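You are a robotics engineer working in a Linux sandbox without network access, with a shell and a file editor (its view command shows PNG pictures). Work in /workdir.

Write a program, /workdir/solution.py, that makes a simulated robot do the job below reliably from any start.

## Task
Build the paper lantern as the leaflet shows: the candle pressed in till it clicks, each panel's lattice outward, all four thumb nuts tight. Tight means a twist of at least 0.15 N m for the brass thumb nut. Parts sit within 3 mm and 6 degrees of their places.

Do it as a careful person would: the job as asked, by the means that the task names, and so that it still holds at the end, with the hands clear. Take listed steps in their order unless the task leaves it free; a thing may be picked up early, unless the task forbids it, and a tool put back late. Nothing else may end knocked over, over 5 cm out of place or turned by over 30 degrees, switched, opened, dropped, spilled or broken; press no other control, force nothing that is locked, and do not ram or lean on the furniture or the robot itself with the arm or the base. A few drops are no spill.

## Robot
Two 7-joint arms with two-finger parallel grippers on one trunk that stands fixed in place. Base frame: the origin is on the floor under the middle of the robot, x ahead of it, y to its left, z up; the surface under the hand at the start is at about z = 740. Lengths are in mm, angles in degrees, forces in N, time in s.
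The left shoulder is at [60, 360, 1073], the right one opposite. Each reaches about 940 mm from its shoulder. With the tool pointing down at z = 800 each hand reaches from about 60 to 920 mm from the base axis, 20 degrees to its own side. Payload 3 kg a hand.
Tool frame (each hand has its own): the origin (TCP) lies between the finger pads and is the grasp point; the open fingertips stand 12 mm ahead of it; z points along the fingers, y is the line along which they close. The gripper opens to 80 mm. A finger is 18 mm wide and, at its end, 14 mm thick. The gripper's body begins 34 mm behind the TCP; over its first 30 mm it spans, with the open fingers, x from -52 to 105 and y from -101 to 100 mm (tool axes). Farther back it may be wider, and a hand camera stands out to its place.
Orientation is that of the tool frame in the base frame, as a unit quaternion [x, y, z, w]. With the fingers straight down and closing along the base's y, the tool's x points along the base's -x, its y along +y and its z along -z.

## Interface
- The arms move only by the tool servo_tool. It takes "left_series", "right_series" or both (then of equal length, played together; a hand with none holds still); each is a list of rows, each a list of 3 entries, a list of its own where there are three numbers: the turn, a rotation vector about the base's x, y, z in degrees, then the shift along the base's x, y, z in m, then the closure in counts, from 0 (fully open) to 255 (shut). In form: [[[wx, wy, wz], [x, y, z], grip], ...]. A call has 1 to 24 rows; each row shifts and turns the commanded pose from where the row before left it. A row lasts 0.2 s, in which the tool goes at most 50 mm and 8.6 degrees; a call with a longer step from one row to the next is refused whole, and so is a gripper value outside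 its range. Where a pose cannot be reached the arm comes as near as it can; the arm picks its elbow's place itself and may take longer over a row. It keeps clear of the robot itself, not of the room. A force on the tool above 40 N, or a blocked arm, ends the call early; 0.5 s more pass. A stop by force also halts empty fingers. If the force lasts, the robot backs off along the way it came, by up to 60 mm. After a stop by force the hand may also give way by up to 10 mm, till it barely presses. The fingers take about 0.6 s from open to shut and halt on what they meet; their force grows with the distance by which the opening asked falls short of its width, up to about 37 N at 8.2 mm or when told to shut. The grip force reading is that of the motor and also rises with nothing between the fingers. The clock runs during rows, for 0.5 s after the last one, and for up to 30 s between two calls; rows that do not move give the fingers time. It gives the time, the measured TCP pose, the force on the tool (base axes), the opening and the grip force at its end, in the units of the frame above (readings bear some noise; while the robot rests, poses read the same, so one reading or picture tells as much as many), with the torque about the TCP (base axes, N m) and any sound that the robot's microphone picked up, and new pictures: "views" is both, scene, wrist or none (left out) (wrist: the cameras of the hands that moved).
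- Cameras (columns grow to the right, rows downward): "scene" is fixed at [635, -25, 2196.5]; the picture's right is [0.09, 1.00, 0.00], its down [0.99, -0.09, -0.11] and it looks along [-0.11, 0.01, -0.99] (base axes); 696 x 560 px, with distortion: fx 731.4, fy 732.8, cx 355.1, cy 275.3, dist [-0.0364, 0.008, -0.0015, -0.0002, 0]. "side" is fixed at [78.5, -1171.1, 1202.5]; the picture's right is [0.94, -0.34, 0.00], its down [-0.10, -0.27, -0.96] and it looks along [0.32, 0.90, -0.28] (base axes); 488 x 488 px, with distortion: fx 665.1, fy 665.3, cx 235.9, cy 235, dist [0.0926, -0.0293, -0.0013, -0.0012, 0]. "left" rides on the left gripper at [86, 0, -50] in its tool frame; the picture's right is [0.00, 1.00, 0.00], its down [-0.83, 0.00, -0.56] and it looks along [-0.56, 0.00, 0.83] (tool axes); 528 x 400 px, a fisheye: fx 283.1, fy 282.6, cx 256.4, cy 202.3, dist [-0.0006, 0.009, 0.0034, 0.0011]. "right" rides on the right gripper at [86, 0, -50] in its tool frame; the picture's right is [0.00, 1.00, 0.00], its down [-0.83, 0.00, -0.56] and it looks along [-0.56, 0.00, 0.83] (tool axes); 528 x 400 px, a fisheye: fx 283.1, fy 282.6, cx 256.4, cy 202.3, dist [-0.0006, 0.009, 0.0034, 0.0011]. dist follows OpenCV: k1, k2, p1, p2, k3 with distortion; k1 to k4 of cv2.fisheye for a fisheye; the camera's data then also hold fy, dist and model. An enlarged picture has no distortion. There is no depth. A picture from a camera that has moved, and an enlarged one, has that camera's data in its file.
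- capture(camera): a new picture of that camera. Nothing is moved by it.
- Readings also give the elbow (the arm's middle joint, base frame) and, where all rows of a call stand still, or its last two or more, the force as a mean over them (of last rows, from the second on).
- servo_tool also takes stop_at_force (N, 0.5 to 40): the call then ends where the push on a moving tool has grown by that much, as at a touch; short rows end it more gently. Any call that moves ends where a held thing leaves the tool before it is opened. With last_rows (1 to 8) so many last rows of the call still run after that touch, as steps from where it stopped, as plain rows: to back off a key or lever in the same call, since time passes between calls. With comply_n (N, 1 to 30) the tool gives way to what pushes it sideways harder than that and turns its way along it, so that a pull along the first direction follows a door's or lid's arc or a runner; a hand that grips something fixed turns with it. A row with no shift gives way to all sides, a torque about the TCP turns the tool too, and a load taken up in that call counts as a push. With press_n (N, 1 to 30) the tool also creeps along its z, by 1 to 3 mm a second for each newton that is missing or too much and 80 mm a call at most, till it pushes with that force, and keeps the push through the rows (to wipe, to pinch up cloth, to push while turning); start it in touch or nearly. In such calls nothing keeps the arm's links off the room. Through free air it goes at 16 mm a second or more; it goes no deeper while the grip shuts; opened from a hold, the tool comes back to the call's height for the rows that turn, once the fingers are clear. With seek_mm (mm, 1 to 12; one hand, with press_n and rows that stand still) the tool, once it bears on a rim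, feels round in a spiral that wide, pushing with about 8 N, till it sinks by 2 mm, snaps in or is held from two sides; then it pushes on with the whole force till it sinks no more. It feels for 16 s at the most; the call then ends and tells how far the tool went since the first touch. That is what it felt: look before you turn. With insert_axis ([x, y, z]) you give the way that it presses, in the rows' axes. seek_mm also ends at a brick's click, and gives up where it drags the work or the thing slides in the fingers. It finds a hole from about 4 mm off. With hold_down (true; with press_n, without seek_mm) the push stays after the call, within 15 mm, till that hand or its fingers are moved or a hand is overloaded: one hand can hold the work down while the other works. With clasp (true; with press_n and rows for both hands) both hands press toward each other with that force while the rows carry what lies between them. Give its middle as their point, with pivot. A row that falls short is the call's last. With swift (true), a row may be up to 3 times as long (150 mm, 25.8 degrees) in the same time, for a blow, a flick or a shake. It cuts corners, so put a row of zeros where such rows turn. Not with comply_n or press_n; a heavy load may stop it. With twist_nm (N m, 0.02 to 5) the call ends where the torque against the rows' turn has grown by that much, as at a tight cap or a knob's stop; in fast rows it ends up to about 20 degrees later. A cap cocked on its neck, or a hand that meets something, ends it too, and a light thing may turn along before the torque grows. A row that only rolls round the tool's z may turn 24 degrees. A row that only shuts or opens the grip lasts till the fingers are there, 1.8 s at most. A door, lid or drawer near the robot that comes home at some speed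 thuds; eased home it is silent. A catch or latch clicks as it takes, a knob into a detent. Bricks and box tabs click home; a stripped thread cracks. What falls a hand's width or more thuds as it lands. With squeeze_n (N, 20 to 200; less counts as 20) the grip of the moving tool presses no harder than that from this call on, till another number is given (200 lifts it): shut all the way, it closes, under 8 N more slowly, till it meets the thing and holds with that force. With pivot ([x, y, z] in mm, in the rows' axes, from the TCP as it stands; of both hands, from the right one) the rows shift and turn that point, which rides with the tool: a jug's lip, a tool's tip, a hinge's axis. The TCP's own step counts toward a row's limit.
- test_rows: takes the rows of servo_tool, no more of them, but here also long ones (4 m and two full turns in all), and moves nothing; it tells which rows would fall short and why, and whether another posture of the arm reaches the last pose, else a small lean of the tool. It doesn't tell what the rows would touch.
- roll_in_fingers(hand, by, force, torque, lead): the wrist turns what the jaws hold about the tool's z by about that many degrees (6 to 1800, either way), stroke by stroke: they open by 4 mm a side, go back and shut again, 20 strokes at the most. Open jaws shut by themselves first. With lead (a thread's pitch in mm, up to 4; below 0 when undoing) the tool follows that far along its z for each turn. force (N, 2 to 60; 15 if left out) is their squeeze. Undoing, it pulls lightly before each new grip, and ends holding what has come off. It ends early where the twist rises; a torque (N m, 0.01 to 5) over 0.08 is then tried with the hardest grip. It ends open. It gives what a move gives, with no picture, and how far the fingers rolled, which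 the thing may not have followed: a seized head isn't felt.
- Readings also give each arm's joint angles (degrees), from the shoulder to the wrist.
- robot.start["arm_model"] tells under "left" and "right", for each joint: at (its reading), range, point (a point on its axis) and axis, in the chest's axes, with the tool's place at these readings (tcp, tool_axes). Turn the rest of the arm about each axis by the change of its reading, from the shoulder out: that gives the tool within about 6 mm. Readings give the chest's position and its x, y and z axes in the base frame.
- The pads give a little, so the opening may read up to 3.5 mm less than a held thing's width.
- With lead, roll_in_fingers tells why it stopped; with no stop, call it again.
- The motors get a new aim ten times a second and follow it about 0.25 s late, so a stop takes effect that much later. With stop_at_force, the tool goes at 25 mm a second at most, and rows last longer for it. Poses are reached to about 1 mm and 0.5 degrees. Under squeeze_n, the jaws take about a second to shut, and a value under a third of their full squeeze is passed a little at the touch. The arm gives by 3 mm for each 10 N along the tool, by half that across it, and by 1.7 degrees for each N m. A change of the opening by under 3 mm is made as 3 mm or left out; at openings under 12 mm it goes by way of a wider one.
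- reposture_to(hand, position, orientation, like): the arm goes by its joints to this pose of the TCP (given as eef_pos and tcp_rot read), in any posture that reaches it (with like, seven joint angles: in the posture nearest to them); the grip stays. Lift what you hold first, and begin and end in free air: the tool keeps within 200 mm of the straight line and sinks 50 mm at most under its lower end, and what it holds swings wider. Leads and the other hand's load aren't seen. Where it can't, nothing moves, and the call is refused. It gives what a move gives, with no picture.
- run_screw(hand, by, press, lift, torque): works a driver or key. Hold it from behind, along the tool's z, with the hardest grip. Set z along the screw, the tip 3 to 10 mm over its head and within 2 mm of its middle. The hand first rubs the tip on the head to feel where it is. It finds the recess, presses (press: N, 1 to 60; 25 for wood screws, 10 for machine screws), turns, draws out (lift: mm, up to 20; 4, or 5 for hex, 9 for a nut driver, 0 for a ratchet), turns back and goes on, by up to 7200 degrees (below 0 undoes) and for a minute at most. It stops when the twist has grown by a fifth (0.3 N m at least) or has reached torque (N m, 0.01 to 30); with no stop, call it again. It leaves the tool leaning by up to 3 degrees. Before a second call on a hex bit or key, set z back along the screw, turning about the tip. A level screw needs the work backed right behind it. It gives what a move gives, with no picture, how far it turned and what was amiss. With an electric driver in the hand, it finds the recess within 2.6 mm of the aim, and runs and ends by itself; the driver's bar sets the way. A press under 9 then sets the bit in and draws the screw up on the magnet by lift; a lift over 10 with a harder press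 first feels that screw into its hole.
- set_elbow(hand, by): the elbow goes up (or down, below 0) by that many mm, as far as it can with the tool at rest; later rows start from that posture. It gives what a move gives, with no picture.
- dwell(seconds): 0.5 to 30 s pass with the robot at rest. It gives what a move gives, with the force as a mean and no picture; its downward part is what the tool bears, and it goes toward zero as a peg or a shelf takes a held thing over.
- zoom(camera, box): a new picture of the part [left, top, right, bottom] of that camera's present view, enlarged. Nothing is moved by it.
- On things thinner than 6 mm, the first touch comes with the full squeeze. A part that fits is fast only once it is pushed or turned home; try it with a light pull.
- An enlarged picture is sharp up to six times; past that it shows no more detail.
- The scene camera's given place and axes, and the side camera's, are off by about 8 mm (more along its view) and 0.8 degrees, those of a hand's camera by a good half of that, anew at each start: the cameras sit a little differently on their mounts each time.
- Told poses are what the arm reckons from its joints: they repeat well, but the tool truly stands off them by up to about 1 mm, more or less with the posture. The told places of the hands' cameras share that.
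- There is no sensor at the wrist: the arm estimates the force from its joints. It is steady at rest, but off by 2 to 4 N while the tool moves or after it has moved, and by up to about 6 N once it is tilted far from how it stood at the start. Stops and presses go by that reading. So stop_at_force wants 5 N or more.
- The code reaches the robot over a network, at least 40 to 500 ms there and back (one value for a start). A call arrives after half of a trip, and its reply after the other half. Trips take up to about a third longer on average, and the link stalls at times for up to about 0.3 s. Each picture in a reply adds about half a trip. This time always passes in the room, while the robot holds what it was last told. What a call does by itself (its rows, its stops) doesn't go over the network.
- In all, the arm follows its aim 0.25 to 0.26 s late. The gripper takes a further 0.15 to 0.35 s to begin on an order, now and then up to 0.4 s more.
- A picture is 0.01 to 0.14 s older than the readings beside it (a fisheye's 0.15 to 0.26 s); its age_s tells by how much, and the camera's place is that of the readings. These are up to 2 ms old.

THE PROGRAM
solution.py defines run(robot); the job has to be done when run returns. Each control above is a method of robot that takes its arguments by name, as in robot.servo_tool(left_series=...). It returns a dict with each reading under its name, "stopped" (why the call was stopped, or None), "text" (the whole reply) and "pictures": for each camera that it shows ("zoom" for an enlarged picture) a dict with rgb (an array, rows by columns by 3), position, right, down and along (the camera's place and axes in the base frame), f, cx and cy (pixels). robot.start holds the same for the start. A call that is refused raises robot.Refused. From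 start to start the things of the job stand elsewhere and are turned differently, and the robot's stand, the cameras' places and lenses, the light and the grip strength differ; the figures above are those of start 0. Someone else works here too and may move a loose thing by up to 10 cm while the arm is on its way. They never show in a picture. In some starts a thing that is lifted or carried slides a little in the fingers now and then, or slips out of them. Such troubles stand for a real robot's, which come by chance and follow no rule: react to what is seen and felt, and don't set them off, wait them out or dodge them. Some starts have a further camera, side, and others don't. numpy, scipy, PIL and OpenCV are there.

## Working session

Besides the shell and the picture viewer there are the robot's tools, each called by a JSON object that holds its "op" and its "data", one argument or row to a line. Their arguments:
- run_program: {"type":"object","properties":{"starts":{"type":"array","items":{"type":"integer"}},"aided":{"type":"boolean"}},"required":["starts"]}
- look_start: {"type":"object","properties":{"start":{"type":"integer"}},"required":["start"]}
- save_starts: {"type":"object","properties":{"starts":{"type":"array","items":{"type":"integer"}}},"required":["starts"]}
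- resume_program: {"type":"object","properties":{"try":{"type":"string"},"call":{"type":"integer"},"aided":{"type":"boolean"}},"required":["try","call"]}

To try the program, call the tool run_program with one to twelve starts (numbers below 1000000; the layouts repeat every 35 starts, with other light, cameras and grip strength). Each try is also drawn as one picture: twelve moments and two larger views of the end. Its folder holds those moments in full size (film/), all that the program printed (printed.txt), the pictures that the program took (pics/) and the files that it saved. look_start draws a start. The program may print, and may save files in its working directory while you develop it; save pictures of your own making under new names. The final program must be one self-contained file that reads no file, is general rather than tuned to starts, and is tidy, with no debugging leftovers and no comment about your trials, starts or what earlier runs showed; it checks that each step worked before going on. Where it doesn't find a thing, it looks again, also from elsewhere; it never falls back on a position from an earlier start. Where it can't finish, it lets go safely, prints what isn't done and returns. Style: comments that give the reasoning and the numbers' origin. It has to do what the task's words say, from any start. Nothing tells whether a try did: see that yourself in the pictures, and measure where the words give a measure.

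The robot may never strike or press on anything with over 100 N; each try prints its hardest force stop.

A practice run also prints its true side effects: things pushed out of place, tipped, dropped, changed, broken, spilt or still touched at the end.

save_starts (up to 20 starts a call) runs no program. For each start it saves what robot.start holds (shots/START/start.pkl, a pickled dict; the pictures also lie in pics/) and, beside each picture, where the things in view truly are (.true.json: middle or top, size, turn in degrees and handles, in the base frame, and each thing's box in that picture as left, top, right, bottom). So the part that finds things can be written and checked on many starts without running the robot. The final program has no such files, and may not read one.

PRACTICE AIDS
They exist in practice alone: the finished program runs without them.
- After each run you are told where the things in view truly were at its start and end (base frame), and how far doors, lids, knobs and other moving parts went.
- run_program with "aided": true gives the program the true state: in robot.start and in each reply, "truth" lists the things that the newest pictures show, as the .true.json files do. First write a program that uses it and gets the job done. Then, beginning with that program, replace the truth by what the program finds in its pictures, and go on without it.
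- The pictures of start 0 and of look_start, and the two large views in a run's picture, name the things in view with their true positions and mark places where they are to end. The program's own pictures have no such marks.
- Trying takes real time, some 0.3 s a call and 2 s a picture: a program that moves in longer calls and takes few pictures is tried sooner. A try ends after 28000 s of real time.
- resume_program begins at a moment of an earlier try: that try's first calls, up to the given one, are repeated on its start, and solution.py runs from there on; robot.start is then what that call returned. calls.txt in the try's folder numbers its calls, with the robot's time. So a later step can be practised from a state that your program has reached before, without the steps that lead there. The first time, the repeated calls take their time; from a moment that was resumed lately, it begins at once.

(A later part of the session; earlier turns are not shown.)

```bash
cd /workdir && cat src/d_arm.py src/e_plan.py
```

```text
# ---------------------------------------------------------------------------------------------
# An arm
# ---------------------------------------------------------------------------------------------

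UPPER_ARM, FOREARM = 327.0, 393.0   # from the arm's model
EASY_STRETCH, FULL_STRETCH = 708.0, 716.5   # straight, they make 719
STRIDE = 35.0                       # a row may go 50 mm and 8.6 degrees


class Setback(Exception):
    """A step did not work out; it may be tried again."""


def between(start, end, share):
    result = np.eye(4)
    result[:3, :3] = Rotation.from_rotvec(turn_between(start, end) * share, degrees=True).as_matrix() @ start[:3, :3]
    result[:3, 3] = start[:3, 3] + (end[:3, 3] - start[:3, 3]) * share
    return result


def line(start, end, step=STRIDE):
    """The poses on the straight way, one for each row."""
    count = int(max(np.linalg.norm(end[:3, 3] - start[:3, 3]) / step, np.linalg.norm(turn_between(start, end)) / 8)) + 1
    return [between(start, end, (k + 1) / count) for k in range(count)]


class Arm:
    def __init__(self, robot, name):
        self.robot, self.name = robot, name
        self.side = 1 if name == "left" else -1
        self.shoulder = np.array([60.0, 360.0 * self.side, 1073.0])
        self.hand = Thing("hand", np.eye(4), solids=[])      # holds what the fingers hold
        self.mount = Thing("camera", MOUNT, solids=[])
        self.balance = self.lens = None
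        self.own_view = self.tips = None                     # a picture of the fingertips, and their model
        self.closure = 0
        self.longest = EASY_STRETCH
        self.fork_radius = 50.5
        self.read(robot.start)
        # Rows count from the pose last commanded, and the joints stick by up to 0.5 mm short of
        # that, so the commanded pose is kept apart from the measured one.
        self.aim = self.hand.pose

    def read(self, reply):
        measured = pose(*reply[self.name + "_eef_pos"])
        measured[:3, :3] = Rotation.from_quat(reply[self.name + "_tcp_rot"]).as_matrix()
        self.hand.pose = measured
        self.opening = reply[self.name + "_opening"]
        self.force = np.array(reply[self.name + "_ft_force"])
        self.torque = np.array(reply[self.name + "_ft_torque"])
        self.reply = reply

    def rows(self, path, start):
        return {self.name + "_series": [
            [turn_between(a, b).tolist(), ((b[:3, 3] - a[:3, 3]) / 1000).tolist(), self.closure]
            for a, b in zip([start, *path], path)]}

    def follow(self, path, **options):
        """Goes through these poses; gives why it was stopped, or None."""
        for first in range(0, len(path), 24):
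            part = path[first:first + 24]
            self.read(self.robot.servo_tool(**self.rows(part, self.aim), **options))
            if self.reply["stopped"]:
                self.aim = self.hand.pose
                if "forearm" in self.reply["stopped"]:   # it needs more room than was reckoned
                    self.fork_radius = min(self.fork_radius + 10, 82)
                return self.reply["stopped"]
            self.aim = part[-1]
        return None

    def move(self, target, step=STRIDE, **options):
        return self.follow(line(self.aim, target, step), **options)

    def travel(self, path):
        """Along a way that is meant to be free, till the arm is at rest."""
        stopped = self.follow([*path, path[-1]])
        if stopped:
            raise Setback(f"the {self.name} arm was stopped on its way: {stopped}")
        if np.linalg.norm(self.hand.pose[:3, 3] - self.aim[:3, 3]) > 8:
            self.aim = self.hand.pose
            raise Setback(f"the {self.name} arm fell short of its goal")

    def steer_to(self, target, point=(0, 0, 0), tolerance=0.35):
        """Brings a point that rides with the tool over its place at the target pose. The joints
        stick short of their aim, so the aim is shifted by most of what is still missing."""
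        lag = self.aim[:3, 3] - self.hand.pose[:3, 3]
        aim = pose(*lag) @ target
        for _ in range(6):
            stopped = self.follow([*line(self.aim, aim, 10), aim])
            if stopped:
                raise Setback(f"the {self.name} arm was stopped while it lined up: {stopped}")
            miss = apply(target, point) - apply(self.hand.pose, point)
            if np.linalg.norm(miss[:2]) < tolerance:
                break
            aim = pose(*0.7 * miss.clip(-3, 3)) @ aim

    def sink_to(self, target, force):
        """Straight down to the target's height or till it pushes with that force; gives how far
        over the target it ended."""
        self.move(raised(self.aim, target[2, 3] - self.hand.pose[2, 3]), 5, stop_at_force=force)
        return self.hand.pose[2, 3] - target[2, 3]

    def open_to(self, width, **options):
        self.closure = int(round(255 * (1 - width / 80)))
        self.follow([self.aim], **options)

    def roll(self, by, torque):
        """Turns a nut down its thread of 1 mm; gives why that ended early, if it did. The fingers end open."""
        self.read(self.robot.roll_in_fingers(hand=self.name, by=by, force=15, torque=torque, lead=1.0))
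        self.aim, self.closure = self.hand.pose, int(255 * (1 - self.opening / 80))
        return self.reply["stopped"] or ""

    def mean_torque(self):
        """About the vertical. A single reading is off by some 0.07 N m."""
        return np.mean([self.robot.dwell(seconds=0.5)[self.name + "_ft_torque"][2] for _ in range(6)])

    def outward(self, T):
        return unit(T[:2, 3] - self.shoulder[:2])

    def heading(self, T):
        return np.degrees(np.arctan2(*self.outward(T)[::-1]))

    def wrist_turn(self, T):
        """About what the last joint reads at this pose: the tool's yaw against the arm's heading."""
        return (self.side * (tool_yaw(T) - self.heading(T)) + 225) % 360 - 225

    def wrist(self, T):
        """It lies 207 mm behind the TCP and from there 88 mm across the tool, toward the shoulder."""
        behind = T[:3, 3] - 207 * T[:3, 2]
        inward = self.shoulder - behind
        return behind + 88 * unit(inward - (inward @ T[:3, 2]) * T[:3, 2])

    def stretch(self, T):
        return np.linalg.norm(self.wrist(T) - self.shoulder)

    def reaches(self, T):
        """The last joint turns from -209 to 119 degrees; some of that is spared."""
        return 230 < self.stretch(T) < self.longest + 1 and -198 < self.wrist_turn(T) < 108

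    def pulled_in(self, T):
        """The pose moved toward the shoulder as far as it takes to be in reach."""
        return pose(*-1.1 * max(self.stretch(T) - self.longest + 2, 0) * self.outward(T)) @ T

    def forearm(self, T):
        """From the wrist toward the elbow, which is taken to stand lower than it does."""
        wrist = self.wrist(T)
        span, back = np.linalg.norm(self.shoulder - wrist), unit(self.shoulder - wrist)
        rise = 0.7 * np.arccos(min(1.0, (FOREARM ** 2 + span ** 2 - UPPER_ARM ** 2) / (2 * FOREARM * span)))
        return wrist, np.cos(rise) * back + np.sin(rise) * unit(np.array([0, 0, 1]) - back[2] * back)

    def fork(self, T):
        """The forearm holds the wrist from the robot's inner side: the middles of balls that make up
        that bulge. The arm picks its elbow's place itself, which swings them round the tool."""
        behind = T[:3, 3] - 207 * T[:3, 2]
        back = unit(self.wrist(T) - behind)
        inner = self.side * np.cross(back, T[:3, 2])
        swung = np.outer(np.exp(1j * np.radians([5, -10, -25])), [88, 88 + 40j, 88 + 80j]).ravel()
        return behind + np.outer(swung.real, back) + np.outer(swung.imag, inner)

    def across(self, start, end, bulge):
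        """A way that turns the last joint within its range and bulges by this much (x, y)."""
        turn = self.side * (self.wrist_turn(end) - self.wrist_turn(start)) + self.heading(end) - self.heading(start)
        unturned = turned(end, -turn)
        count = 1 + int(max((np.linalg.norm(end[:3, 3] - start[:3, 3]) + 3 * np.linalg.norm(bulge)) / STRIDE,
                            (abs(turn) + np.linalg.norm(turn_between(start, unturned))) / 8))
        way = []
        for share in np.arange(1, count + 1) / count:
            T = turned(between(start, unturned, share), turn * share)
            way.append(pose(*bulge * np.sin(np.pi * share)) @ T)
        return way

    def lookout(self, point, turn, height, short=86.0):
        """The upright tool at this wrist turn and height, its camera that far short of the point."""
        yaw = self.heading(pose(*point)) + self.side * turn
        return self.pulled_in(pose(*point[:2], height, yaw) @ tool(MOUNT[0, 3] - short, 0, 0))

    def would_follow(self, path):
        """The robot's own word on a way. It takes 24 rows, 4 m and two turns, so it is told every
        few poses, of the first 85 at the most."""
        path = path[:85][::-4][::-1]
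        return not any("fall short" in key for key in self.robot.test_rows(**self.rows(path, self.aim)))

    def view(self, picture):
        if self.balance is None:
            self.balance, self.lens = colour_balance(picture), Lens(picture)
        view = View(picture, self.mount, self.balance, hand_solids(self.opening))
        self.hand.pose = view.tool   # the camera's data tell it with more digits
        return view

    def look(self):
        return self.view(self.robot.capture(camera=self.name)["pictures"][self.name])

    def zoom(self, points, margin=8):
        """An enlarged picture of these points, or the wide one if they fill most of it."""
        lens = self.lens
        pixels = lens.project(apply(inverse(self.hand.pose @ self.mount.pose), points))
        pixels = np.clip(pixels, 0, lens.size)
        half = np.maximum(np.ptp(pixels, axis=0) / 2 + margin, 36)
        if (half > 0.42 * lens.size).any():
            return self.look()
        middle = np.clip((pixels.min(0) + pixels.max(0)) / 2, half, lens.size - half)
        part = [int(v) for v in (*(middle - half), *(middle + half))]
        return self.view(self.robot.zoom(camera=self.name, box=part)["pictures"]["zoom"])
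# ---------------------------------------------------------------------------------------------
# Choosing grips and ways
# ---------------------------------------------------------------------------------------------

CLEAR_HEIGHT = 948.0   # the lantern with a nut standing on a stud reaches up to 939


def hand_boxes(opening):
    """The hand as boxes in the tool frame (x, |y| and z, each from and to), as measured in
    pictures. All but the fingers carry a margin of 4 mm."""
    inner = opening / 2
    return np.array([
        [-9.5, 9.5, inner, inner + 15, -5, 10.5], [-6, 6, inner, inner + 15, 10, 12],   # fingertips
        [-11, 11, inner, inner + 19, -10, -5], [-12, 12, inner, inner + 28, -34, -10],  # fingers
        [-21, 21, 0, 105, -110, -33], [-30, 30, 0, 105, -110, -43],                     # body
        [70, 99, 0, 17, -110, -47], [28, 113, 0, 17, -110, -67],                        # camera
        [-57, -28, 0, 34, -110, -41],                                                   # plug
        [-68, 68, 0, 68, -270, -106]])                                                  # wrist


def box_gaps(points, boxes):
    """From the nearest of these points to the nearest of these boxes; 0 inside."""
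    outside = np.maximum(boxes[:, None, 0::2] - points, points - boxes[:, None, 1::2]).clip(0)
    return np.sqrt((outside ** 2).sum(-1).min(initial=1e6))


def room(arm, T, opening, obstacles):
    """How far the hand and the forearm keep off the obstacles at this pose; 0 if they touch them
    or the table."""
    boxes = hand_boxes(opening)
    extremes = np.stack([boxes[:, 0:2], boxes[:, [3, 3]] * [-1, 1], boxes[:, 4:6]], 1) * T[2, :3, None]
    lowest = T[2, 3] + extremes.min(2).sum(1).min()
    if lowest < TABLE + 1:
        return 0.0
    obstacles = obstacles[obstacles[:, 2] > lowest - 25]
    wrist, toward_elbow = arm.forearm(T)
    along = np.clip((obstacles - wrist) @ toward_elbow, 0, FOREARM)
    forearm = np.linalg.norm(obstacles - wrist - np.outer(along, toward_elbow), axis=1).min(initial=1e3) - 75
    fork = cdist(arm.fork(T), obstacles[obstacles[:, 2] > wrist[2] - 150]).min(initial=1e3) - arm.fork_radius
    local = apply(inverse(T), obstacles[np.linalg.norm(obstacles - T[:3, 3], axis=1) < 300])
    local[:, 1] = np.abs(local[:, 1])
    return max(0.0, min(forearm, fork, box_gaps(local, boxes)))


def column_room(arm, T, opening, obstacles, straight=25):
    """The least room on the way up from this pose, whose first part has to be straight."""
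    if not (arm.reaches(T) and arm.reaches(raised(T, straight))):
        return 0.0
    least = np.inf
    for height in (0, 15, 35, 60, 90, 130, 180):
        least = min(least, room(arm, arm.pulled_in(raised(T, height)), opening, obstacles))
        if least == 0:
            break
    return least


def load_room(load, T, obstacles):
    """How far the box around a thing keeps off the obstacles when the thing is at this pose."""
    corners = np.concatenate([solid.corners for solid in load.solids])
    near = obstacles[np.linalg.norm(obstacles - T[:3, 3], axis=1) < 200]
    return box_gaps(apply(inverse(T), near), np.c_[corners.min(0), corners.max(0)].reshape(1, 6))


def route(arm, start, goal, opening, obstacles, load=None, grip=None):
    """A clear way up, across and down, or None. load: what is held, with the tool at grip in its frame."""
    hang, floors = 35.0, [CLEAR_HEIGHT]
    if load is not None:
        corners = apply(inverse(load.pose @ grip), load.corners())
        hang = max(12.0, *(T[2, 3] - apply(T, corners)[:, 2].min() for T in (start, goal)))
        floors = [TABLE + 45, TABLE + 110, CLEAR_HEIGHT]   # what is carried low cannot fall far
    inward = -arm.outward(between(start, goal, 0.5))
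    aside = unit(goal[:2, 3] - start[:2, 3])[::-1] * [1, -1]
    for floor in floors:
        up, over = (raised(T, max(floor + hang - T[2, 3], 0)) for T in (start, goal))
        rising, sinking = (line(a, b) if a[2, 3] != b[2, 3] else [] for a, b in ((start, up), (over, goal)))
        margin = 0 if floor == CLEAR_HEIGHT else 12
        for bulge in (0 * inward, 70 * inward, 60 * aside, -60 * aside, 150 * inward):
            middle = arm.across(up, over, bulge)
            way = [arm.pulled_in(T) for T in rising + middle + sinking]
            margins = [0] * len(rising) + [margin] * len(middle) + [0] * len(sinking)
            if all(room(arm, T, opening, obstacles) > least
                   and (load is None or load_room(load, T @ inverse(grip), obstacles) > 2 + least)
                   for T, least in zip(way, margins)):
                return way
    return None


class Grip:
    """A tool pose in a part's frame, the part's width there, and what speaks against this grip."""

    def __init__(self, place, width, cost):
        self.place, self.width, self.cost = place, width, cost
        self.opening = width + 14


def grips(width, places, yaws, leans, frame=np.eye(4)):
    """Leaning, and gripping off the first place, are for where nothing else reaches."""
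    return [Grip(frame @ tool(*place, yaw, lean), width, abs(lean) / 8 + np.linalg.norm(np.subtract(place, places[0])) / 25)
            for place in places for yaw in yaws for lean in leans]


def both_ways(*angles):
    return [0] + [sign * angle for angle in angles for sign in (-1, 1)]


ALL_ROUND = range(0, 360, 15)
LYING = pose(z=18, pitch=90) @ pose(z=-CANDLE_LENGTH / 2)   # the candle on its side, seen from the table
# The fingertips stand 12 mm ahead of the TCP: these heights keep them 3 mm off what lies below.
GRIPS = {
    "base": [grip for lean in both_ways(10, 20)   # by the cup, which is so low that all its height is needed
             for grip in grips(44, [(0, 0, BASE_TOP + 12.5 + abs(lean) / 8)], ALL_ROUND, [lean])],
    "post": grips(20, [(0, 0, POST_LENGTH - 8)], (0, 90, 180, 270), both_ways(8, 16, 24, 32, 40)),
    # The camera has to look past the panel's end, to see its lower corner.
    "panel": [grip for grip in grips(4.5, [(x, 0, PANEL_HEIGHT - 7) for x in both_ways(15, 30)], (0, 180),
                                     both_ways(8, 16, 24, 32)) if abs((grip.place @ MOUNT)[0, 3]) > 70],
    "frame": [grip for side in (0, 90, 180, 270) for grip in
              grips(26, [(x, 62, 15.5) for x in both_ways(20)], (0, 180), both_ways(10, 20), pose(yaw=side))],
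    "nut": grips(23, [(0, 0, 15), (0, 0, 18.5)], ALL_ROUND, [0]),   # upright, to be turned about the tool's axis
    # Taken at a slant while it lies, the candle comes upright at the opposite slant.
    "candle": [Grip(tool(-1, 0, 35, 0, lean), 36, abs(lean - 45) / 8) for lean in (45, 40, 50)],
}
# For merely moving a part to a better place. Beside the posts the hand may have room only along
# the candle; it is then taken by its ends, above the wick.
ANY_GRIPS = {
    "nut": grips(23, [(0, 0, 16)], ALL_ROUND, both_ways(10, 20, 30))
    + [Grip(pose(yaw=yaw) @ tool(-7 * np.sign(lean), 0, 17, 0, lean), 23, abs(lean) / 8 + 1)   # with the very tips
       for yaw in ALL_ROUND for lean in (30, -30, -36, -42)],
    "candle": [Grip(inverse(LYING) @ pose(x, 0, 18, roll=roll) @ tool(0, 0, 0, yaw, lean) @ pose(z=-1 - abs(roll) / 6),
                    36, abs(lean) / 8 + abs(x) / 8 + abs(roll) / 5)
               for x in both_ways(17) for roll in both_ways(12, 24) for yaw in (0, 180) for lean in both_ways(15, 30, 42)]
    + [Grip(inverse(LYING) @ pose(z=18) @ tool(0, 0, 0, yaw, lean) @ pose(z=-15.5), CANDLE_LENGTH, 3 + abs(lean) / 8)
       for yaw in (90, 270) for lean in both_ways(15, 30, 42)],
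    "frame": GRIPS["frame"],
}
# Heights over its seat at which a part is lined up: just over where it first meets anything.
# A panel has to pass the studs' tips first, then the tops of the grooves.
LINE_UP = {"candle": (22,), "post": (24,), "panel": (158, 134), "frame": (27,), "nut": (16,)}


class Seat(Thing):
    """Where a part is to go, in the lantern, a stand or on the table, and what speaks against this place."""

    def __init__(self, place, holder=None, cost=0.0):
        super().__init__("seat", place, holder, [])
        self.cost = cost
        self.in_lantern = holder is not None and holder.kind == "base"

    def heights(self, kind):
        return LINE_UP[kind] if self.in_lantern else (25,)


def plans_for(arm, thing, choices, seats, obstacles):
    """Ways (cost, grip, seat) in which this arm can take the thing and set it down."""
    plans = []
    for grip in sorted(choices, key=lambda grip: grip.cost):
        if plans and grip.cost > min(plan[0] for plan in plans):
            break
        start = thing.pose @ grip.place
        start_room = column_room(arm, start, grip.opening, obstacles)
        for seat in seats if start_room > 0 else []:
            end = seat.pose @ grip.place
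            end_room = column_room(arm, end, grip.opening, obstacles, seat.heights(thing.kind)[0])
            if end_room > 0:
                # Room counts most; then a short way for the last joint, well within its range.
                turns = np.array([arm.wrist_turn(start), arm.wrist_turn(end)])
                plans.append((grip.cost + seat.cost + 5 / (1 + start_room) + 5 / (1 + end_room)
                              + np.ptp(turns) / 300 + np.abs(turns + 30).sum() / 400, grip, seat))
    return plans
```

```bash
cd /workdir && cat src/f_bench.py
```

```text
# ---------------------------------------------------------------------------------------------
# What is where on the table
# ---------------------------------------------------------------------------------------------

ON_TABLE = (5, 5, 0.4, 0, 0, 4)   # a single picture tells heights less well than the arm does
# How far a part may be off its place in what holds it, along and about its own axes.
PLAY = {"post": (0.5, 0.5, 0, 0.5, 0.5, 2), "panel": (2, 0.5, 0, 2, 0, 1), "frame": (1, 1, 0, 0, 0, 1),
        "candle": (1, 1, 0, 1, 1, 0), "nut": (0.5, 0.5, 0, 0, 0, 0)}
SEEN = 0.55   # the share of its edges that a part shows where it truly is; a wrong place gives 0.3 or less
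SURE = 0.8    # with this share, no better place need be looked for


class Bench:
    """The parts, the room around them, and the arms' ways through it."""

    def __init__(self, robot):
        self.robot = robot
        self.arms = [Arm(robot, "right"), Arm(robot, "left")]
        self.things = []
        self.clutter = np.empty((0, 3))              # the surface of whatever else stands on the table
        self.table = np.ones(GRID.shape[:2], bool)   # the cells that are bare, or bear one of the things
        self.bare = self.table.copy()                # those that no view shows as anything but bare
        self.field = self.table.copy()               # the cells where the middle of a part may be
        self.overview = []
        self.base = None
        self.calibrated = self.surveyed = False

    def of_kind(self, kind):
        return [thing for thing in self.things if thing.kind == kind]

    def group(self, thing):
        return [thing] + [other for other in self.things if other.sits_in(thing)]

    def others(self, thing):
        return [other for other in self.things if other is not thing and not other.sits_in(thing)]

    def load(self, arm):
        return next((thing for thing in self.things if thing.holder is arm.hand), None)

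    def surfaces(self, things):
        return np.concatenate([self.clutter] + [apply(thing.pose, solid.surface) for thing in things for solid in thing.solids])

    def obstacles(self, without=None):
        return self.surfaces(self.others(without))

    # ---- Ways

    def go(self, arm, goal):
        if np.linalg.norm(goal[:3, 3] - arm.aim[:3, 3]) < 6 and np.linalg.norm(turn_between(goal, arm.aim)) < 4:
            return
        load = self.load(arm)
        grip = None if load is None else inverse(load.place)
        opening = max(arm.opening, 80 * (1 - arm.closure / 255))
        way = route(arm, arm.aim, goal, opening, self.obstacles(arm.hand), load, grip)
        if way is None:
            raise Setback(f"the {arm.name} arm has no clear way")
        arm.travel(way)

    def park(self, arm):
        """High and off to its own side, out of the other arm's way and of its camera's sight."""
        self.go(arm, tool(400, 560 * arm.side, 1120))

    def use(self, arm):
        for other in self.arms:
            if other is not arm:
                self.park(other)
        return arm

    def nearest_arm(self, T):
        return min(self.arms, key=lambda arm: np.linalg.norm(T[:2, 3] - arm.shoulder[:2]))

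    # ---- Looking around

    def look_around(self, shift=0):
        """Wide views of all the table from high up: each hand looks at its own side, into the
        distance and at the middle."""
        views = []
        for arm in self.arms:
            self.use(arm)
            for x, y, lean in ((560, 290, -20), (740, 230, 0), (630, 50, -20)):
                self.go(arm, arm.pulled_in(tool(x - shift, (y + shift) * arm.side, 1200, lean=lean)))
                views.append(arm.look())
        return views

    def chart(self, smallest):
        """Marks as clutter what the overview shows neither as table nor as a known thing, if it is
        this wide. Its height isn't seen: it is taken to be 90 mm at its near edge and to rise from
        there as the leaflet does, at 60 degrees and to 280 mm."""
        green, shown = [], []
        for view in self.overview:
            rows, columns, seen = view.look_up(grid_at(TABLE), view.uncovered(self.things))
            green.append(seen & (view.materials[rows, columns, GREEN] > 0.5))
            shown.append(seen)
        bare = np.any(green, 0)
        self.bare = bare & (np.sum(green, 0) == np.sum(shown, 0))
        shown = np.any(shown, 0)
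        foreign = ndimage.binary_opening(shown & ~bare, np.ones([int(smallest / CELL)] * 2))
        near_things = np.any([self.gap_to(thing) < 30 for thing in self.things], 0)
        patches = ndimage.label(ndimage.binary_opening(bare, np.ones((5, 5))))[0]
        top = np.argwhere(patches == 1 + np.bincount(patches.ravel(), minlength=2)[1:].argmax())
        top = self.filled(top) & ~foreign
        self.table = top & (shown | near_things)
        if smallest > 60:   # wider than the small parts, which may be yet to find
            self.field = ndimage.binary_erosion(top, iterations=4)
        behind = np.cumsum(bare, 0) > 10   # not the floor before the table
        depth = np.arange(len(GRID))[:, None]
        depth = depth - np.maximum.accumulate(depth * ~foreign, 0)
        heights = (np.minimum(90 + 1.75 * CELL * depth, 280) * (foreign & behind))[::3, ::3]
        inner = ndimage.minimum_filter(heights, 3)
        self.clutter = np.concatenate([grid_at(TABLE + z)[::3, ::3][(heights >= z) & (inner < z + 20)]
                                       for z in range(10, 290, 20)])

    @staticmethod
    def filled(cells):
        """The cells within the convex outline of these."""
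        outline = cv2.convexHull(np.round(cells[:, ::-1]).astype(np.int32).copy())
        return cv2.fillConvexPoly(np.zeros(GRID.shape[:2], np.uint8), outline, 1) > 0

    def gap_to(self, thing):
        """From each cell to the thing's outline, as seen from above."""
        return ndimage.distance_transform_edt(~self.filled((thing.corners()[:, :2] - GRID[0, 0]) / CELL)) * CELL

    def survey(self):
        """Finds the base, learns from it how the cameras sit, then finds the rest from large to small."""
        self.things, self.calibrated = [], False
        self.overview = self.look_around()
        self.chart(200)
        self.base = self.add(Thing("base", pose(z=TABLE)))
        for arm in self.arms[::-1]:
            self.view_fingertips(self.use(arm))
            self.calibrate(arm)
        self.calibrated = True
        post_stand, panel_stand = Thing("post stand", pose(z=TABLE)), Thing("panel stand", pose(z=TABLE, yaw=-90))
        self.add(post_stand, *[Thing("post", pose(30 * i, 30 * j, 28), post_stand) for i, j in CORNERS])
        self.add(panel_stand, *[Thing("panel", pose(0, y, 8), panel_stand) for y in (-60, -20, 20, 60)])
        self.add(Thing("frame", pose(z=TABLE)))
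        self.chart(75)
        self.add(Thing("candle", pose(z=TABLE) @ LYING))
        for _ in range(4):   # a nut that the posts hide is looked for again when its turn comes
            nut = Thing("nut", pose(z=TABLE))
            if self.spot(self.overview, nut, self.field):
                self.things.append(nut)
        self.chart(20)
        self.surveyed = True

    def backdrop(self, T, points, cells, things):
        """The share of these points (tool frame) that a hand's camera sees against these cells."""
        origin = (T @ MOUNT)[:3, 3]
        rays = unit(apply(T, points) - origin)
        spots = origin + rays * ((TABLE - origin[2]) / rays[:, 2:])
        return (cells[cell_at(spots)] & (cast(origin, rays, things)[0] == GREEN)).mean()

    def view_fingertips(self, arm):
        """A camera sits on its mount some 5 mm and half a degree off what is told. Its own
        fingertips show it where it is. The tool leans back to have the bare table behind them."""
        arm.open_to(70)
        around = [(9, side * y, z) for side in (-1, 1) for y in range(28, 58, 4) for z in range(-10, 22, 4)]
        places = [tool(x, y * arm.side, 1030, lean=-40) for x in range(350, 650, 40) for y in range(0, 500, 40)]
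        places = [T for T in places if arm.reaches(T) and room(arm, T, 70, self.obstacles()) > 30]
        for _ in range(3):
            best = max(places, key=lambda T: self.backdrop(T, around, self.bare, self.things))
            places = [T for T in places if distance(T, best) > 70]
            self.go(arm, best)
            arm.mount.pose = MOUNT
            arm.own_view = view = arm.zoom(fingertips(arm.hand.pose, arm.opening).corners(), 20)
            arm.tips, view.screens = fingertips(view.tool, arm.opening), []
            if fit([view], [(arm.mount, (4, 4, 4, 0, 0, 1), np.eye(4))], [], 12, [arm.tips])[0] > 0.8:
                return
        raise Setback(f"the {arm.name} camera doesn't show its fingertips plainly")

    def calibrate(self, arm):
        """Views of the base from all sides, from near and far, show how the camera is turned."""
        views = []
        low = 985 if self.calibrated else 1040   # at first the tall things are not known
        for lookout in ((0, 1120, 200), (90, low), (0, low, 60), (-90, low), (-180, 1050)):
            self.go(arm, arm.lookout(self.base.middle(), *lookout))
            views.append(arm.zoom(self.base.corners()))
        self.base.settle()
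        before = arm.mount.pose
        turn, shift = (arm.mount, (0, 0, 0, 0.6, 0.6, 0.2), np.eye(4)), (arm.mount, (4, 4, 4, 0, 0, 0), np.eye(4))
        for span in (12, 2):
            agreement = [fit(views, [(self.base, (5, 5, 0, 0, 0, 3)), turn], self.things, span, [self.base])[0],
                         fit([arm.own_view], [shift], [], 2, [arm.tips])[0]]
        if min(agreement) < SEEN:
            arm.mount.pose = before
            raise Setback(f"the {arm.name} camera's views don't agree")

    # ---- Finding and measuring one thing

    def measure(self, views, thing, span=6, least=SEEN):
        """Fits the thing, and what it stands in, to the views; gives the share of its edges that
        they show there, or 0 if that is too little."""
        chain = [thing]
        while chain[-1].holder is not None:
            chain.append(chain[-1].holder)
        root = chain.pop()
        if root.kind.endswith("stand"):   # the neighbours lean within their play too
            chain = self.group(root)[1:]
        movers = [root, *chain]
        parts = [thing] + [part for part in self.group(root) if part is not thing]
        start, best = root.place, (0.0, [part.place for part in movers])
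        # A panel leans to one side of its slot or the other, by as much as it is thick at its top.
        for lean in (0, -2, 2) if thing.kind == "panel" and root.kind == "panel stand" else (0,):
            root.place = start
            for part in movers:
                part.settle()
            thing.place = thing.place @ pose(roll=lean)
            unknowns = [(root, ON_TABLE, pose(*root.middle()))] + [(part, PLAY[part.kind]) for part in chain]
            share = fit(views, unknowns, self.things, span, parts)[0]
            root.settle()
            if share > max(least, best[0]):
                best = share, [part.place for part in movers]
            if share > SURE:
                break
        for part, place in zip(movers, best[1]):
            part.place = place
        return best[0]

    def spot(self, views, thing, where):
        """Searches these cells for a thing that stands on the table; tells whether it is there."""
        others, best = self.others(thing), (0.0, thing.pose)
        least = 0.75 if thing.kind in ("candle", "nut") else 0.65   # few edges are more easily matched by chance
        for other in others:
            if other.holder is None and other.kind != "frame":
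                where = where & (self.gap_to(other) > CELL)
        for _ in search(views, self.group(thing), others, where):
            # From far off the two cameras differ by a few mm, so each one's views count by themselves.
            for arm in sorted(self.arms, key=lambda arm: arm is not self.nearest_arm(thing.pose)):
                share = self.measure([view for view in views if view.mount is arm.mount], thing, 8, least)
                if share > SURE:
                    return True
                if share > best[0]:
                    best = share, thing.pose
        thing.pose = best[1]
        return best[0] > 0

    def add(self, thing, *contents):
        """Finds a new thing in the overview, or else in views from elsewhere."""
        self.things += [thing, *contents]
        try:
            if not self.spot(self.overview, thing, self.field):
                self.find_anywhere(thing)
        except Setback:
            del self.things[self.things.index(thing):]
            raise
        return thing

    def find_anywhere(self, thing):
        for shift in (100, -60):
            if self.spot(self.look_around(shift), thing, self.field):
                return
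        raise Setback(f"the {thing.kind} is not to be seen")

    def find_again(self, arm, thing):
        """For a thing that isn't where it was: someone may have moved it by up to 100 mm."""
        while thing.holder is not None:
            thing = thing.holder
        middle, views = thing.middle(), []
        near = self.field & (np.linalg.norm(GRID - middle[:2], axis=-1) < 160)
        for turn in (0, -70, 70):
            self.go(arm, arm.lookout(middle, turn, 1120))
            views.append(arm.look())
            if self.spot(views, thing, near):
                return
        if self.load(arm):
            raise Setback(f"the {thing.kind} is not where it was")
        self.find_anywhere(thing)
```

```bash
cd /workdir && cat src/g_job.py
```

```text
# ---------------------------------------------------------------------------------------------
# Taking a part and setting it down
# ---------------------------------------------------------------------------------------------

# Over its grip, where the hand stops to measure a part. A large one is checked again from close by.
HOVER = {"base": 150, "candle": 70, "post": 60, "panel": 60, "frame": 120, "nut": 70}
# How a part may lie in the fingers other than planned, along and about the tool's axes.
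IN_HAND = {"base": (1.5, 0.5, 1, 1, 1, 3), "candle": (2, 0.4, 2, 0.5, 3, 0.5), "post": (2, 0.4, 1.5, 0.3, 2, 0.3),
           "panel": (0.7, 0.7, 0.3, 0.4, 0.5, 0.1), "frame": (1, 1, 1, 1, 1, 1), "nut": (1.5, 0.5, 1.5, 0, 0, 0)}
# With no more than this left to go, a part is in and may be let go.
NEARLY_HOME = {"candle": 6, "post": 7, "panel": 20, "frame": 5, "nut": 9}
ON_THREAD = 6.4   # a nut that has caught its thread has 5 mm to go, one on the stud's tip 7
# Where a part is tried when it doesn't go in at the measured place.
NUDGES = [(0, 0), (0, 0), (1, 0), (-1, 0), (0, 1), (0, -1)]


class NoWay(Setback):
    """No grip takes a part from where it is to where it belongs."""


class Lost(Setback):
    """A part has left the fingers."""


class GiveUp(Exception):
    """The job cannot be finished."""


class Fitter(Bench):
    def __init__(self, robot):
        super().__init__(robot)
        self.work_spot, self.way_made = None, False
        self.grip = self.origin = None   # of the part that was taken last

    def plan(self, things, choices, seats):
        """The best arm, thing, grip and seat. seats: gives the seats for an arm and a thing."""
        plans = []
        for thing in things:
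            obstacles = self.obstacles(thing)
            for arm in self.arms:
                if np.linalg.norm(thing.pose[:2, 3] - arm.shoulder[:2]) < 950:
                    plans += [(*plan, arm, thing) for plan in plans_for(arm, thing, choices, seats(arm, thing), obstacles)]
        for _, grip, seat, arm, thing in sorted(plans, key=lambda plan: plan[0])[:12]:
            start, end, kind = thing.pose @ grip.place, seat.pose @ grip.place, thing.kind
            lifted, lined_up = raised(start, self.lift(thing)), raised(end, seat.heights(kind)[0])
            coming = route(arm, arm.aim, arm.pulled_in(raised(start, HOVER[kind])), grip.opening, self.obstacles())
            going = route(arm, lifted, lined_up, grip.width, self.obstacles(thing), thing, grip.place)
            if coming and going and self.use(arm).would_follow([*coming, start, *going, end]):
                return arm, thing, grip, seat
        raise NoWay(f"no grip takes the {things[0].kind} to its place")

    def lift(self, thing):
        """How far a part has to rise to be free of what it stands in."""
        return LINE_UP[thing.kind][0] if thing.sits_in(self.base) else 25

    def inspect(self, arm, thing):
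        """Measures a part from where the hand is; tells whether it is there."""
        view = arm.zoom(thing.corners(), 14)
        if not self.measure([view], thing):
            return False
        if thing.kind == "post":
            turn = groove_turn([view], thing, self.things)
            if turn is None:
                turn = self.look_over(arm, thing, groove_turn, [(turn, 1000, 86) for turn in (0, -90, 80)])
            thing.turn_round(turn)
        return True

    def look_over(self, arm, thing, judge, lookouts):
        """Looks at a part from one place after another till the views tell which way round it is."""
        views = []
        for lookout in lookouts:
            self.go(arm, arm.lookout(thing.middle(), *lookout))
            views.append(arm.zoom(thing.corners(), 14))
            if not self.measure(views[-1:], thing):
                self.find_again(arm, thing)
                views = []
            turn = judge(views, thing, self.things)
            if turn is not None:
                return turn
        raise Setback(f"the views don't tell which way round the {thing.kind} is")

    def approach(self, things, choices, seats):
        """Brings a hand over one of the things, till the picture from there agrees with the plan."""
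        measured = None
        for _ in range(6):
            arm, thing, grip, seat = self.plan(things, choices, seats)
            kind, planned = thing.kind, thing.pose
            arm.open_to(grip.opening)
            hover = arm.pulled_in(raised(planned @ grip.place, HOVER[kind]))
            if np.linalg.norm(hover[:3, 3] - arm.aim[:3, 3]) > 10 or np.abs(turn_between(hover, arm.aim)).max() > 8:
                self.go(arm, hover)
            elif measured is thing:
                return arm, thing, grip, seat
            if not self.inspect(arm, thing):
                self.find_again(arm, thing)
                if kind == "candle":   # its wick has to be looked for anew
                    raise Setback("the candle has been moved")
                continue
            measured = thing
            if distance(planned, thing.pose) < 2 and np.abs(turn_between(planned, thing.pose)).max() < 5:
                return arm, thing, grip, seat
        raise Setback(f"the {kind} doesn't stay where it is seen")

    def grasp(self, arm, thing, grip):
        """Shuts the fingers on a part; gives the way out. One in a slot is approached and drawn
        along its own lean, or it would drag its stand."""
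        kind, target = thing.kind, thing.pose @ grip.place
        axis = thing.pose[:3, 2] if thing.holder else np.array([0.0, 0.0, 1.0])
        arm.steer_to(pose(*22 * axis) @ target, tolerance=0.7)
        if HOVER[kind] > 100 and not self.measure([arm.zoom(thing.corners())], thing, 3, 0.3):
            raise Setback(f"the {kind} is no longer where it was measured")
        if arm.move(pose(*target[:3, 3] - arm.hand.pose[:3, 3]) @ arm.aim, 5, stop_at_force=8):
            raise Setback(f"the fingers met something on their way to the {kind}")
        arm.open_to(0, squeeze_n=25 if kind == "candle" else 200)   # wax is spared the full grip
        if abs(arm.opening - grip.width) > 3.5:
            arm.open_to(grip.opening)
            raise Setback(f"the fingers closed to {arm.opening} mm, not on the {kind}")
        return axis

    def take(self, things, choices, seats):
        """Picks one of the things up; gives the arm, the thing and its seat."""
        arm, thing, grip, seat = self.approach(things, choices, seats)
        target, height = thing.pose @ grip.place, self.lift(thing)
        axis = self.grasp(arm, thing, grip)
        self.grip, self.origin = grip, Seat(thing.home if thing.holder else thing.place, thing.holder)
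        # The pads centre the part between them and square it; along them it stays as it stood.
        offset = apply(inverse(target), arm.hand.pose[:3, 3]) * [1, 0, 1]
        thing.holder, thing.place = arm.hand, pose(*-offset) @ inverse(grip.place)
        gripped_at = arm.aim
        arm.travel(line(gripped_at, pose(*height * axis) @ gripped_at, 8))
        if thing.kind != "panel" and not self.gauge_load(arm, thing):
            self.check_hold(arm)
            arm.move(gripped_at, 5, stop_at_force=6)
            self.release(arm, thing, self.origin)
            raise Setback(f"the {thing.kind} did not lie in the fingers as it should")
        return arm, thing, seat

    def aimed(self, seat):
        """The seat, shifted and turned with the posts around it, which have play in their sockets."""
        tops = np.array([apply(post.place, (0, 0, POST_LENGTH))[:2] for post in self.posts_at(seat)])
        if not len(tops):
            return seat.pose
        places = PITCH * np.sign(tops)
        a, b = places - places.mean(0), tops - tops.mean(0)
        turn = np.degrees(np.arctan2((a[:, 0] * b[:, 1] - a[:, 1] * b[:, 0]).sum(), (a * b).sum()))
        return self.base.pose @ pose(*(tops - places).mean(0)) @ turned(seat.place, turn)

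    def posts_at(self, seat):
        return [post for post in self.of_kind("post")
                if post.holder is seat.holder is self.base and distance(post.pose, seat.pose) < 95]

    def look_across(self, arm, nut, sight):
        """One view hardly tells how far off a stud is, and the nut has to meet it within 1.5 mm.
        This is a second, from a quarter turn round; the nut has moved since, so it is masked."""
        start = arm.aim
        aside = min((turned(start, turn) for turn in (90, -90)), key=lambda T: abs(arm.wrist_turn(T) + 45))
        arm.travel(line(start, aside))
        view = arm.zoom(sight)
        view.screens.append(Thing("hand", nut.pose, solids=[drum(HAND, 18, (-1, 4)), drum(HAND, 27, (3, 18.5))]))
        arm.travel(line(aside, start))
        return view

    def find_stud(self, views, post, frame):
        """A stud has 1 mm of play in the frame's hole. Puts the post's model right under it."""
        hole = min((frame.pose @ pose(PITCH * i, PITCH * j) for i, j in CORNERS), key=lambda T: distance(T, post.pose))
        stud = Thing("stud", pose(*hole[:2, 3], post.pose[2, 3], yaw_of(post.pose)))
        share = fit(views, [(stud, (0.7, 0.7, 0, 0, 0, 0))], self.others(post), 2)[0]
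        post.pose = stud.pose
        return share > SEEN

    def line_up(self, arm, thing, seat):
        """Measures the held part and its seat in the same picture, so that the camera's errors
        cancel; tells for each of the two whether it is seen. A panel has been gauged before."""
        kind, holder, posts = thing.kind, seat.holder, self.posts_at(seat)
        if kind == "panel" and posts:
            sight = np.concatenate([apply(post.pose, [(14 * i, 14 * j, z) for i, j in CORNERS for z in (100, STUD_TOP)])
                                    for post in posts])
        else:
            sight = np.r_[thing.corners(), apply(seat.pose, [(28 * i, 28 * j, 0) for i, j in CORNERS])]
        views = [self.look_across(arm, thing, sight)] if kind == "nut" else []
        views.append(arm.zoom(sight))
        loose = posts + [frame for frame in self.of_kind("frame") if frame.holder is holder]
        before = [(part, part.place) for part in (thing, holder, *loose)]
        for part in (holder, *loose):
            part.settle()
        unknowns = [(holder, (2, 2, 2 if len(views) > 1 else 0.4, 0, 0, 1))] + [(part, PLAY[part.kind]) for part in loose]
        if kind != "panel":
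            unknowns.append((thing, IN_HAND[kind], arm.hand.pose))
        parts = [thing, *self.group(holder)]
        shares = dict(zip(parts, fit(views, unknowns, self.things, 4, parts)))
        held, there = shares[thing] > SEEN, max(shares[part] for part in posts or [holder]) > SEEN
        if kind == "nut":
            there = shares[loose[-1]] > 0.45 and self.find_stud(views, *loose)
        holder.settle()
        for part, place in before:
            if not (held if part is thing else there):
                part.place = place
        # The upright candle is seen in shade against the room, but the wide cup forgives a little.
        return held or kind == "candle", there

    def gauge_load(self, arm, thing):
        """Measures how a part lies in the fingers, where it may have slid; tells whether it is seen."""
        views = [arm.zoom(thing.corners())]
        if thing.kind == "panel":   # what counts is its lower edge, which is seen end on
            end = 54 * np.sign(apply(inverse(thing.pose), views[0].camera[:3, 3])[0])
            views.append(arm.zoom(apply(thing.pose, [(end, -6, 0), (end, 6, 0), (end, 0, 60), (1.1 * end, 0, 0)])))
        start, best = thing.place, (SEEN, None)
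        for slack in (1, 4):
            freedom = np.multiply(IN_HAND[thing.kind], (slack, 1, slack, 1, slack, 1))
            share = fit(views, [(thing, freedom, arm.hand.pose)], self.things, 3 * slack)[0]
            if share > best[0]:
                best = share + 0.05, thing.place
            thing.place = start
            if share > 0.85:
                break
        thing.place = start if best[1] is None else best[1]
        return best[1] is not None

    def show_to_camera(self, arm, thing, seat):
        """A dark panel shows well against the bare table only, so it is gauged there on its way."""
        over, obstacles = raised(seat.pose @ inverse(thing.place), 185), self.obstacles(thing)
        seen = apply(thing.place, [(x, y, z) for x in (-60, 60) for y in (-12, 12) for z in (0, 40, 80)])
        seen = seen[seen[:, 0] > seen[:, 0].mean()]   # the camera's end of it

        def merit(T):
            clear = arm.reaches(T) and min(room(arm, T, arm.opening, obstacles),
                                           load_room(thing, T @ thing.place, obstacles)) > 15
            return self.backdrop(T, seen, self.table, self.others(thing)) + 2 * clear - (distance(T, over) + distance(T, arm.aim)) / 4000

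        self.go(arm, max((pose(x, y) @ over for x in range(-180, 181, 60) for y in range(-180, 181, 60)), key=merit))
        if not self.gauge_load(arm, thing):
            raise Setback("the panel is not seen in the fingers")

    def lower(self, arm, thing, seat, nudge):
        """One go at setting the held part into its seat; tells whether it is in."""
        kind, heights = thing.kind, seat.heights(thing.kind)
        if kind == "panel":
            self.show_to_camera(arm, thing, seat)
        target = seat.pose @ inverse(thing.place)
        self.go(arm, raised(target, heights[0]))
        for height in heights:
            if height != heights[0] and arm.sink_to(raised(target, height), 6) > 3:
                break
            if seat.holder is not None:
                held, there = self.line_up(arm, thing, seat)
                if not (held and there):
                    arm.travel(line(arm.aim, raised(arm.aim, heights[0] - height), 8))
                    if not there:
                        self.find_again(arm, seat.holder)
                    elif kind != "panel" and not self.gauge_load(arm, thing):
                        raise Setback(f"the {kind} is not seen in the fingers")
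                    return False
            target = self.aimed(seat) @ pose(*nudge) @ inverse(thing.place)
            arm.steer_to(raised(target, height), thing.place[:3, 3], 0.35 if seat.holder else 3)
        else:
            left = arm.sink_to(raised(target, -5), 6) - 5
            if seat.in_lantern and kind != "nut" and 4 < left < heights[-1] - 9:   # it has entered, but rubs
                left = arm.sink_to(raised(target, -5), 10) - 5
            if kind == "nut" and seat.in_lantern and ON_THREAD < left < NEARLY_HOME[kind]:
                self.feel_for_stud(arm, target)
            if arm.reply["stopped"] and left < (NEARLY_HOME[kind] if seat.in_lantern else 6) and self.holds(arm):
                return True
        self.check_hold(arm)
        arm.travel(line(arm.aim, raised(arm.aim, target[2, 3] + heights[0] - arm.hand.pose[2, 3]), 8))
        return False

    def feel_for_stud(self, arm, target):
        """The nut may stand on the stud's tip, beside its hole. It is tried all round in steps so
        small that they do no harm if it has caught the thread after all."""
        start = arm.aim
        for step in ((1.5, 0), (-1.5, 0), (0, 1.5), (0, -1.5), (0, 0)):
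            arm.travel([raised(arm.aim, 2.5), raised(start @ pose(*step), 2.5)])
            if arm.sink_to(raised(target, -5), 6) - 5 < ON_THREAD:
                return

    def holds(self, arm):
        return arm.opening > self.grip.width - 3.5 and "left the tool" not in (arm.reply["stopped"] or "")

    def check_hold(self, arm):
        thing = self.load(arm)
        if thing is not None and not self.holds(arm):
            raise Lost(f"the {thing.kind} has slipped from the fingers")

    def look_for_dropped(self, arm, thing):
        """A part that has slipped from the fingers may be back in its stand, or on the table."""
        T = thing.pose
        thing.hand_to(None)
        arm.open_to(self.grip.opening)
        self.rise_clear(arm)
        self.use(arm)
        views = []
        near = self.field & (np.linalg.norm(GRID - T[:2, 3], axis=-1) < 200)
        for turn in (0, -70, 70):
            self.go(arm, arm.lookout(T[:3, 3], turn, 1080))
            views.append(arm.look())
            thing.holder, thing.place, thing.home = self.origin.holder, self.origin.place, self.origin.place
            if self.measure(views, thing, 8, SEEN + 0.1):
                return
            thing.holder = None
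            if self.origin.holder is None and self.spot(views, thing, near):
                return
        self.things.remove(thing)
        raise GiveUp(f"the {thing.kind} that was dropped is not to be seen")

    def put(self, arm, thing, seat):
        """Sets the held part into its seat, or else back where it came from."""
        for goal in (seat, self.origin):
            for nudge in NUDGES:
                try:
                    done = self.lower(arm, thing, goal, nudge)
                except Lost:
                    raise
                except Setback as setback:
                    self.check_hold(arm)
                    print("Setback:", setback)
                    self.rise_clear(arm)
                    continue
                if done and goal is seat:
                    return
                if done:
                    self.release(arm, thing, goal)
                    raise Setback(f"the {thing.kind} doesn't go into its place")
        raise GiveUp(f"the {thing.kind} goes neither into its place nor back")

    def release(self, arm, thing, seat):
        thing.holder, thing.place, thing.home = seat.holder, seat.place, seat.place
        arm.open_to(self.grip.opening)
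        self.rise(arm, HOVER[thing.kind])

    def rise_clear(self, arm):
        """Straight up, till the hand and what it holds are over everything."""
        load = self.load(arm)
        lowest = arm.aim[2, 3] - 35 if load is None else load.corners()[:, 2].min()
        if lowest < CLEAR_HEIGHT - 5:
            self.rise(arm, CLEAR_HEIGHT - lowest)

    def rise(self, arm, height):
        arm.travel([arm.pulled_in(T) for T in line(arm.aim, raised(arm.aim, height), 15)])

    def carry(self, things, choices, seats):
        arm, thing, seat = self.take(things, choices, seats)
        self.put(arm, thing, seat)
        self.release(arm, thing, seat)
        return arm, thing, seat

    # ---- Making room

    def clearance(self, without):
        """From each cell to the table's edge or to the nearest clutter, low thing and tall thing."""
        gaps = {True: [], False: []}
        for thing in self.others(without):
            gaps[bool(thing.corners()[:, 2].max() > TABLE + 50)].append(self.gap_to(thing))
        far = [np.full(GRID.shape[:2], 999.0)]
        return (ndimage.distance_transform_edt(self.table) * CELL,
                np.min(gaps[False] + far, 0), np.min(gaps[True] + far, 0))

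    def free_seats(self, arm, thing):
        """Places on the table, clear of the work spot, from which the part can be taken for fitting."""
        edge, low, tall = self.clearance(thing)
        reach = np.linalg.norm(GRID - arm.shoulder[:2], axis=-1)
        fine = ((edge > 70) & (low > 70) & (tall > 110) & (reach > 380) & (reach < 640)
                & (np.linalg.norm(GRID - self.work_spot[:2, 3], axis=-1) > 240))
        costs = np.where(fine, np.linalg.norm(GRID - thing.pose[:2, 3], axis=-1) / 300 + 60 / (1 + low), np.inf)
        obstacles, seats = self.obstacles(thing), []
        while len(seats) < 6 and costs.min() < np.inf:
            cell = np.unravel_index(costs.argmin(), costs.shape)
            spot = pose(*GRID[cell], TABLE)
            if thing.kind == "candle":
                places = [spot @ pose(yaw=arm.heading(spot) + turn) @ LYING for turn in (-90, 0, 90, 180)]
            else:
                places = [spot @ pose(yaw=yaw_of(thing.pose) + arm.heading(spot) - arm.heading(thing.pose))]
            seats += [Seat(place, cost=costs[cell]) for place in places
                      if any(column_room(arm, place @ grip.place, grip.opening, obstacles) > 5
                             for grip in GRIPS[thing.kind][::3])]
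            costs[np.linalg.norm(GRID - GRID[cell], axis=-1) < 70] = np.inf
        return seats

    @contextmanager
    def at_full_stretch(self):
        """What is out of easy reach is fetched with the arm all but straight."""
        for arm in self.arms:
            arm.longest = FULL_STRETCH
        try:
            yield
        finally:
            for arm in self.arms:
                arm.longest = EASY_STRETCH

    def move_aside(self, things):
        try:
            self.carry(things, ANY_GRIPS[things[0].kind], self.free_seats)
        except NoWay:
            with self.at_full_stretch():
                self.carry(things, ANY_GRIPS[things[0].kind], self.free_seats)

    def access(self, thing):
        """The most room that any grip on the candle or a nut will have when its turn comes."""
        staying = ("post stand", "panel stand") + (("post", "panel", "frame") if thing.kind == "candle" else ())
        obstacles = self.surfaces([other for other in self.things if other.kind in staying])
        arm = self.nearest_arm(thing.pose)
        with self.at_full_stretch():
            return max(column_room(arm, thing.pose @ grip.place, grip.opening, obstacles) for grip in ANY_GRIPS[thing.kind])

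    def make_way(self):
        """Where the post stand keeps the hands off a small part, it is slid aside by one of its
        posts: just once, and by less than the 50 mm that it may end out of place."""
        stand, = self.of_kind("post stand")
        cramped = [thing for thing in self.of_kind("candle") + self.of_kind("nut")
                   if distance(thing.pose, stand.pose) < 220 and self.access(thing) < 2]
        start, neighbours, best = stand.pose, self.obstacles(stand), (2, None)
        for shift in [start[:3, :2] @ step for step in ((40, 0), (-40, 0), (0, 40), (0, -40))] if cramped else []:
            stand.pose = pose(*shift) @ start
            merit = min([load_room(stand, stand.pose, neighbours)] + [self.access(thing) for thing in cramped])
            best = max(best, (merit, shift), key=lambda entry: entry[0])
        stand.pose, shift = start, best[1]
        if shift is not None:
            def seats(arm, post):
                return [Seat(pose(*shift) @ post.pose)]

            _, post, *_ = self.approach(self.group(stand)[1:], GRIPS["post"], seats)
            # Pushed with a pad's face, the post cannot tip in the fingers.
            facing = [grip for grip in GRIPS["post"] if abs((post.pose @ grip.place)[:3, 1] @ shift) > 30]
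            arm, post, grip, _ = self.approach([post], facing, seats)
            self.grasp(arm, post, grip)
            arm.move(pose(*shift) @ arm.aim, 4, stop_at_force=12)
            stand.pose = pose(*shift) @ stand.pose
            arm.open_to(grip.opening)
            self.way_made = True
            self.rise(arm, HOVER["post"])
            if not self.inspect(arm, post):
                self.find_again(arm, stand)
        self.way_made = True

    def choose_work_spot(self, stuck):
        """Where both arms reach all corners of the lantern with upright tools and the hands have
        room beside the stands, near the base and with few small parts in the way. stuck: those
        that can't be moved yet."""
        gaps = [ndimage.distance_transform_edt(self.table) * CELL - 115, GRID[..., 0] - 420]
        gaps += [650 - np.linalg.norm(GRID - arm.shoulder[:2], axis=-1) for arm in self.arms]
        gaps += [self.gap_to(thing) - 170 for thing in self.things if thing.kind in ("post stand", "panel stand", "frame")]
        for nut in self.of_kind("nut"):   # to fetch a far one, the forearm has to lie low
            arm = self.nearest_arm(nut.pose)
            if distance(nut.pose, pose(*arm.shoulder)) > 840:
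                gaps.append(np.abs((GRID - arm.shoulder[:2]) @ (arm.outward(nut.pose)[::-1] * [1, -1])) - 200)
        merit = np.minimum(np.min(gaps, 0), 10) - np.linalg.norm(GRID - self.base.pose[:2, 3], axis=-1) / 50
        for thing in self.of_kind("nut") + self.of_kind("candle"):
            gap = self.gap_to(thing)
            merit -= (gap < 120) * (1000 if thing in stuck else 8) + (gap < 170) * 8
        spot = pose(*GRID[np.unravel_index(merit.argmax(), merit.shape)], TABLE)
        # The last joint lacks a sixth of a full turn. With the base square to the arm that brings
        # the panels, that gap falls between two sides of the lantern.
        heading = self.nearest_arm(self.of_kind("panel stand")[0].pose).heading(spot)
        yaw = yaw_of(self.base.pose)
        return spot @ pose(yaw=yaw + (heading - yaw + 45) % 90 - 45)
```

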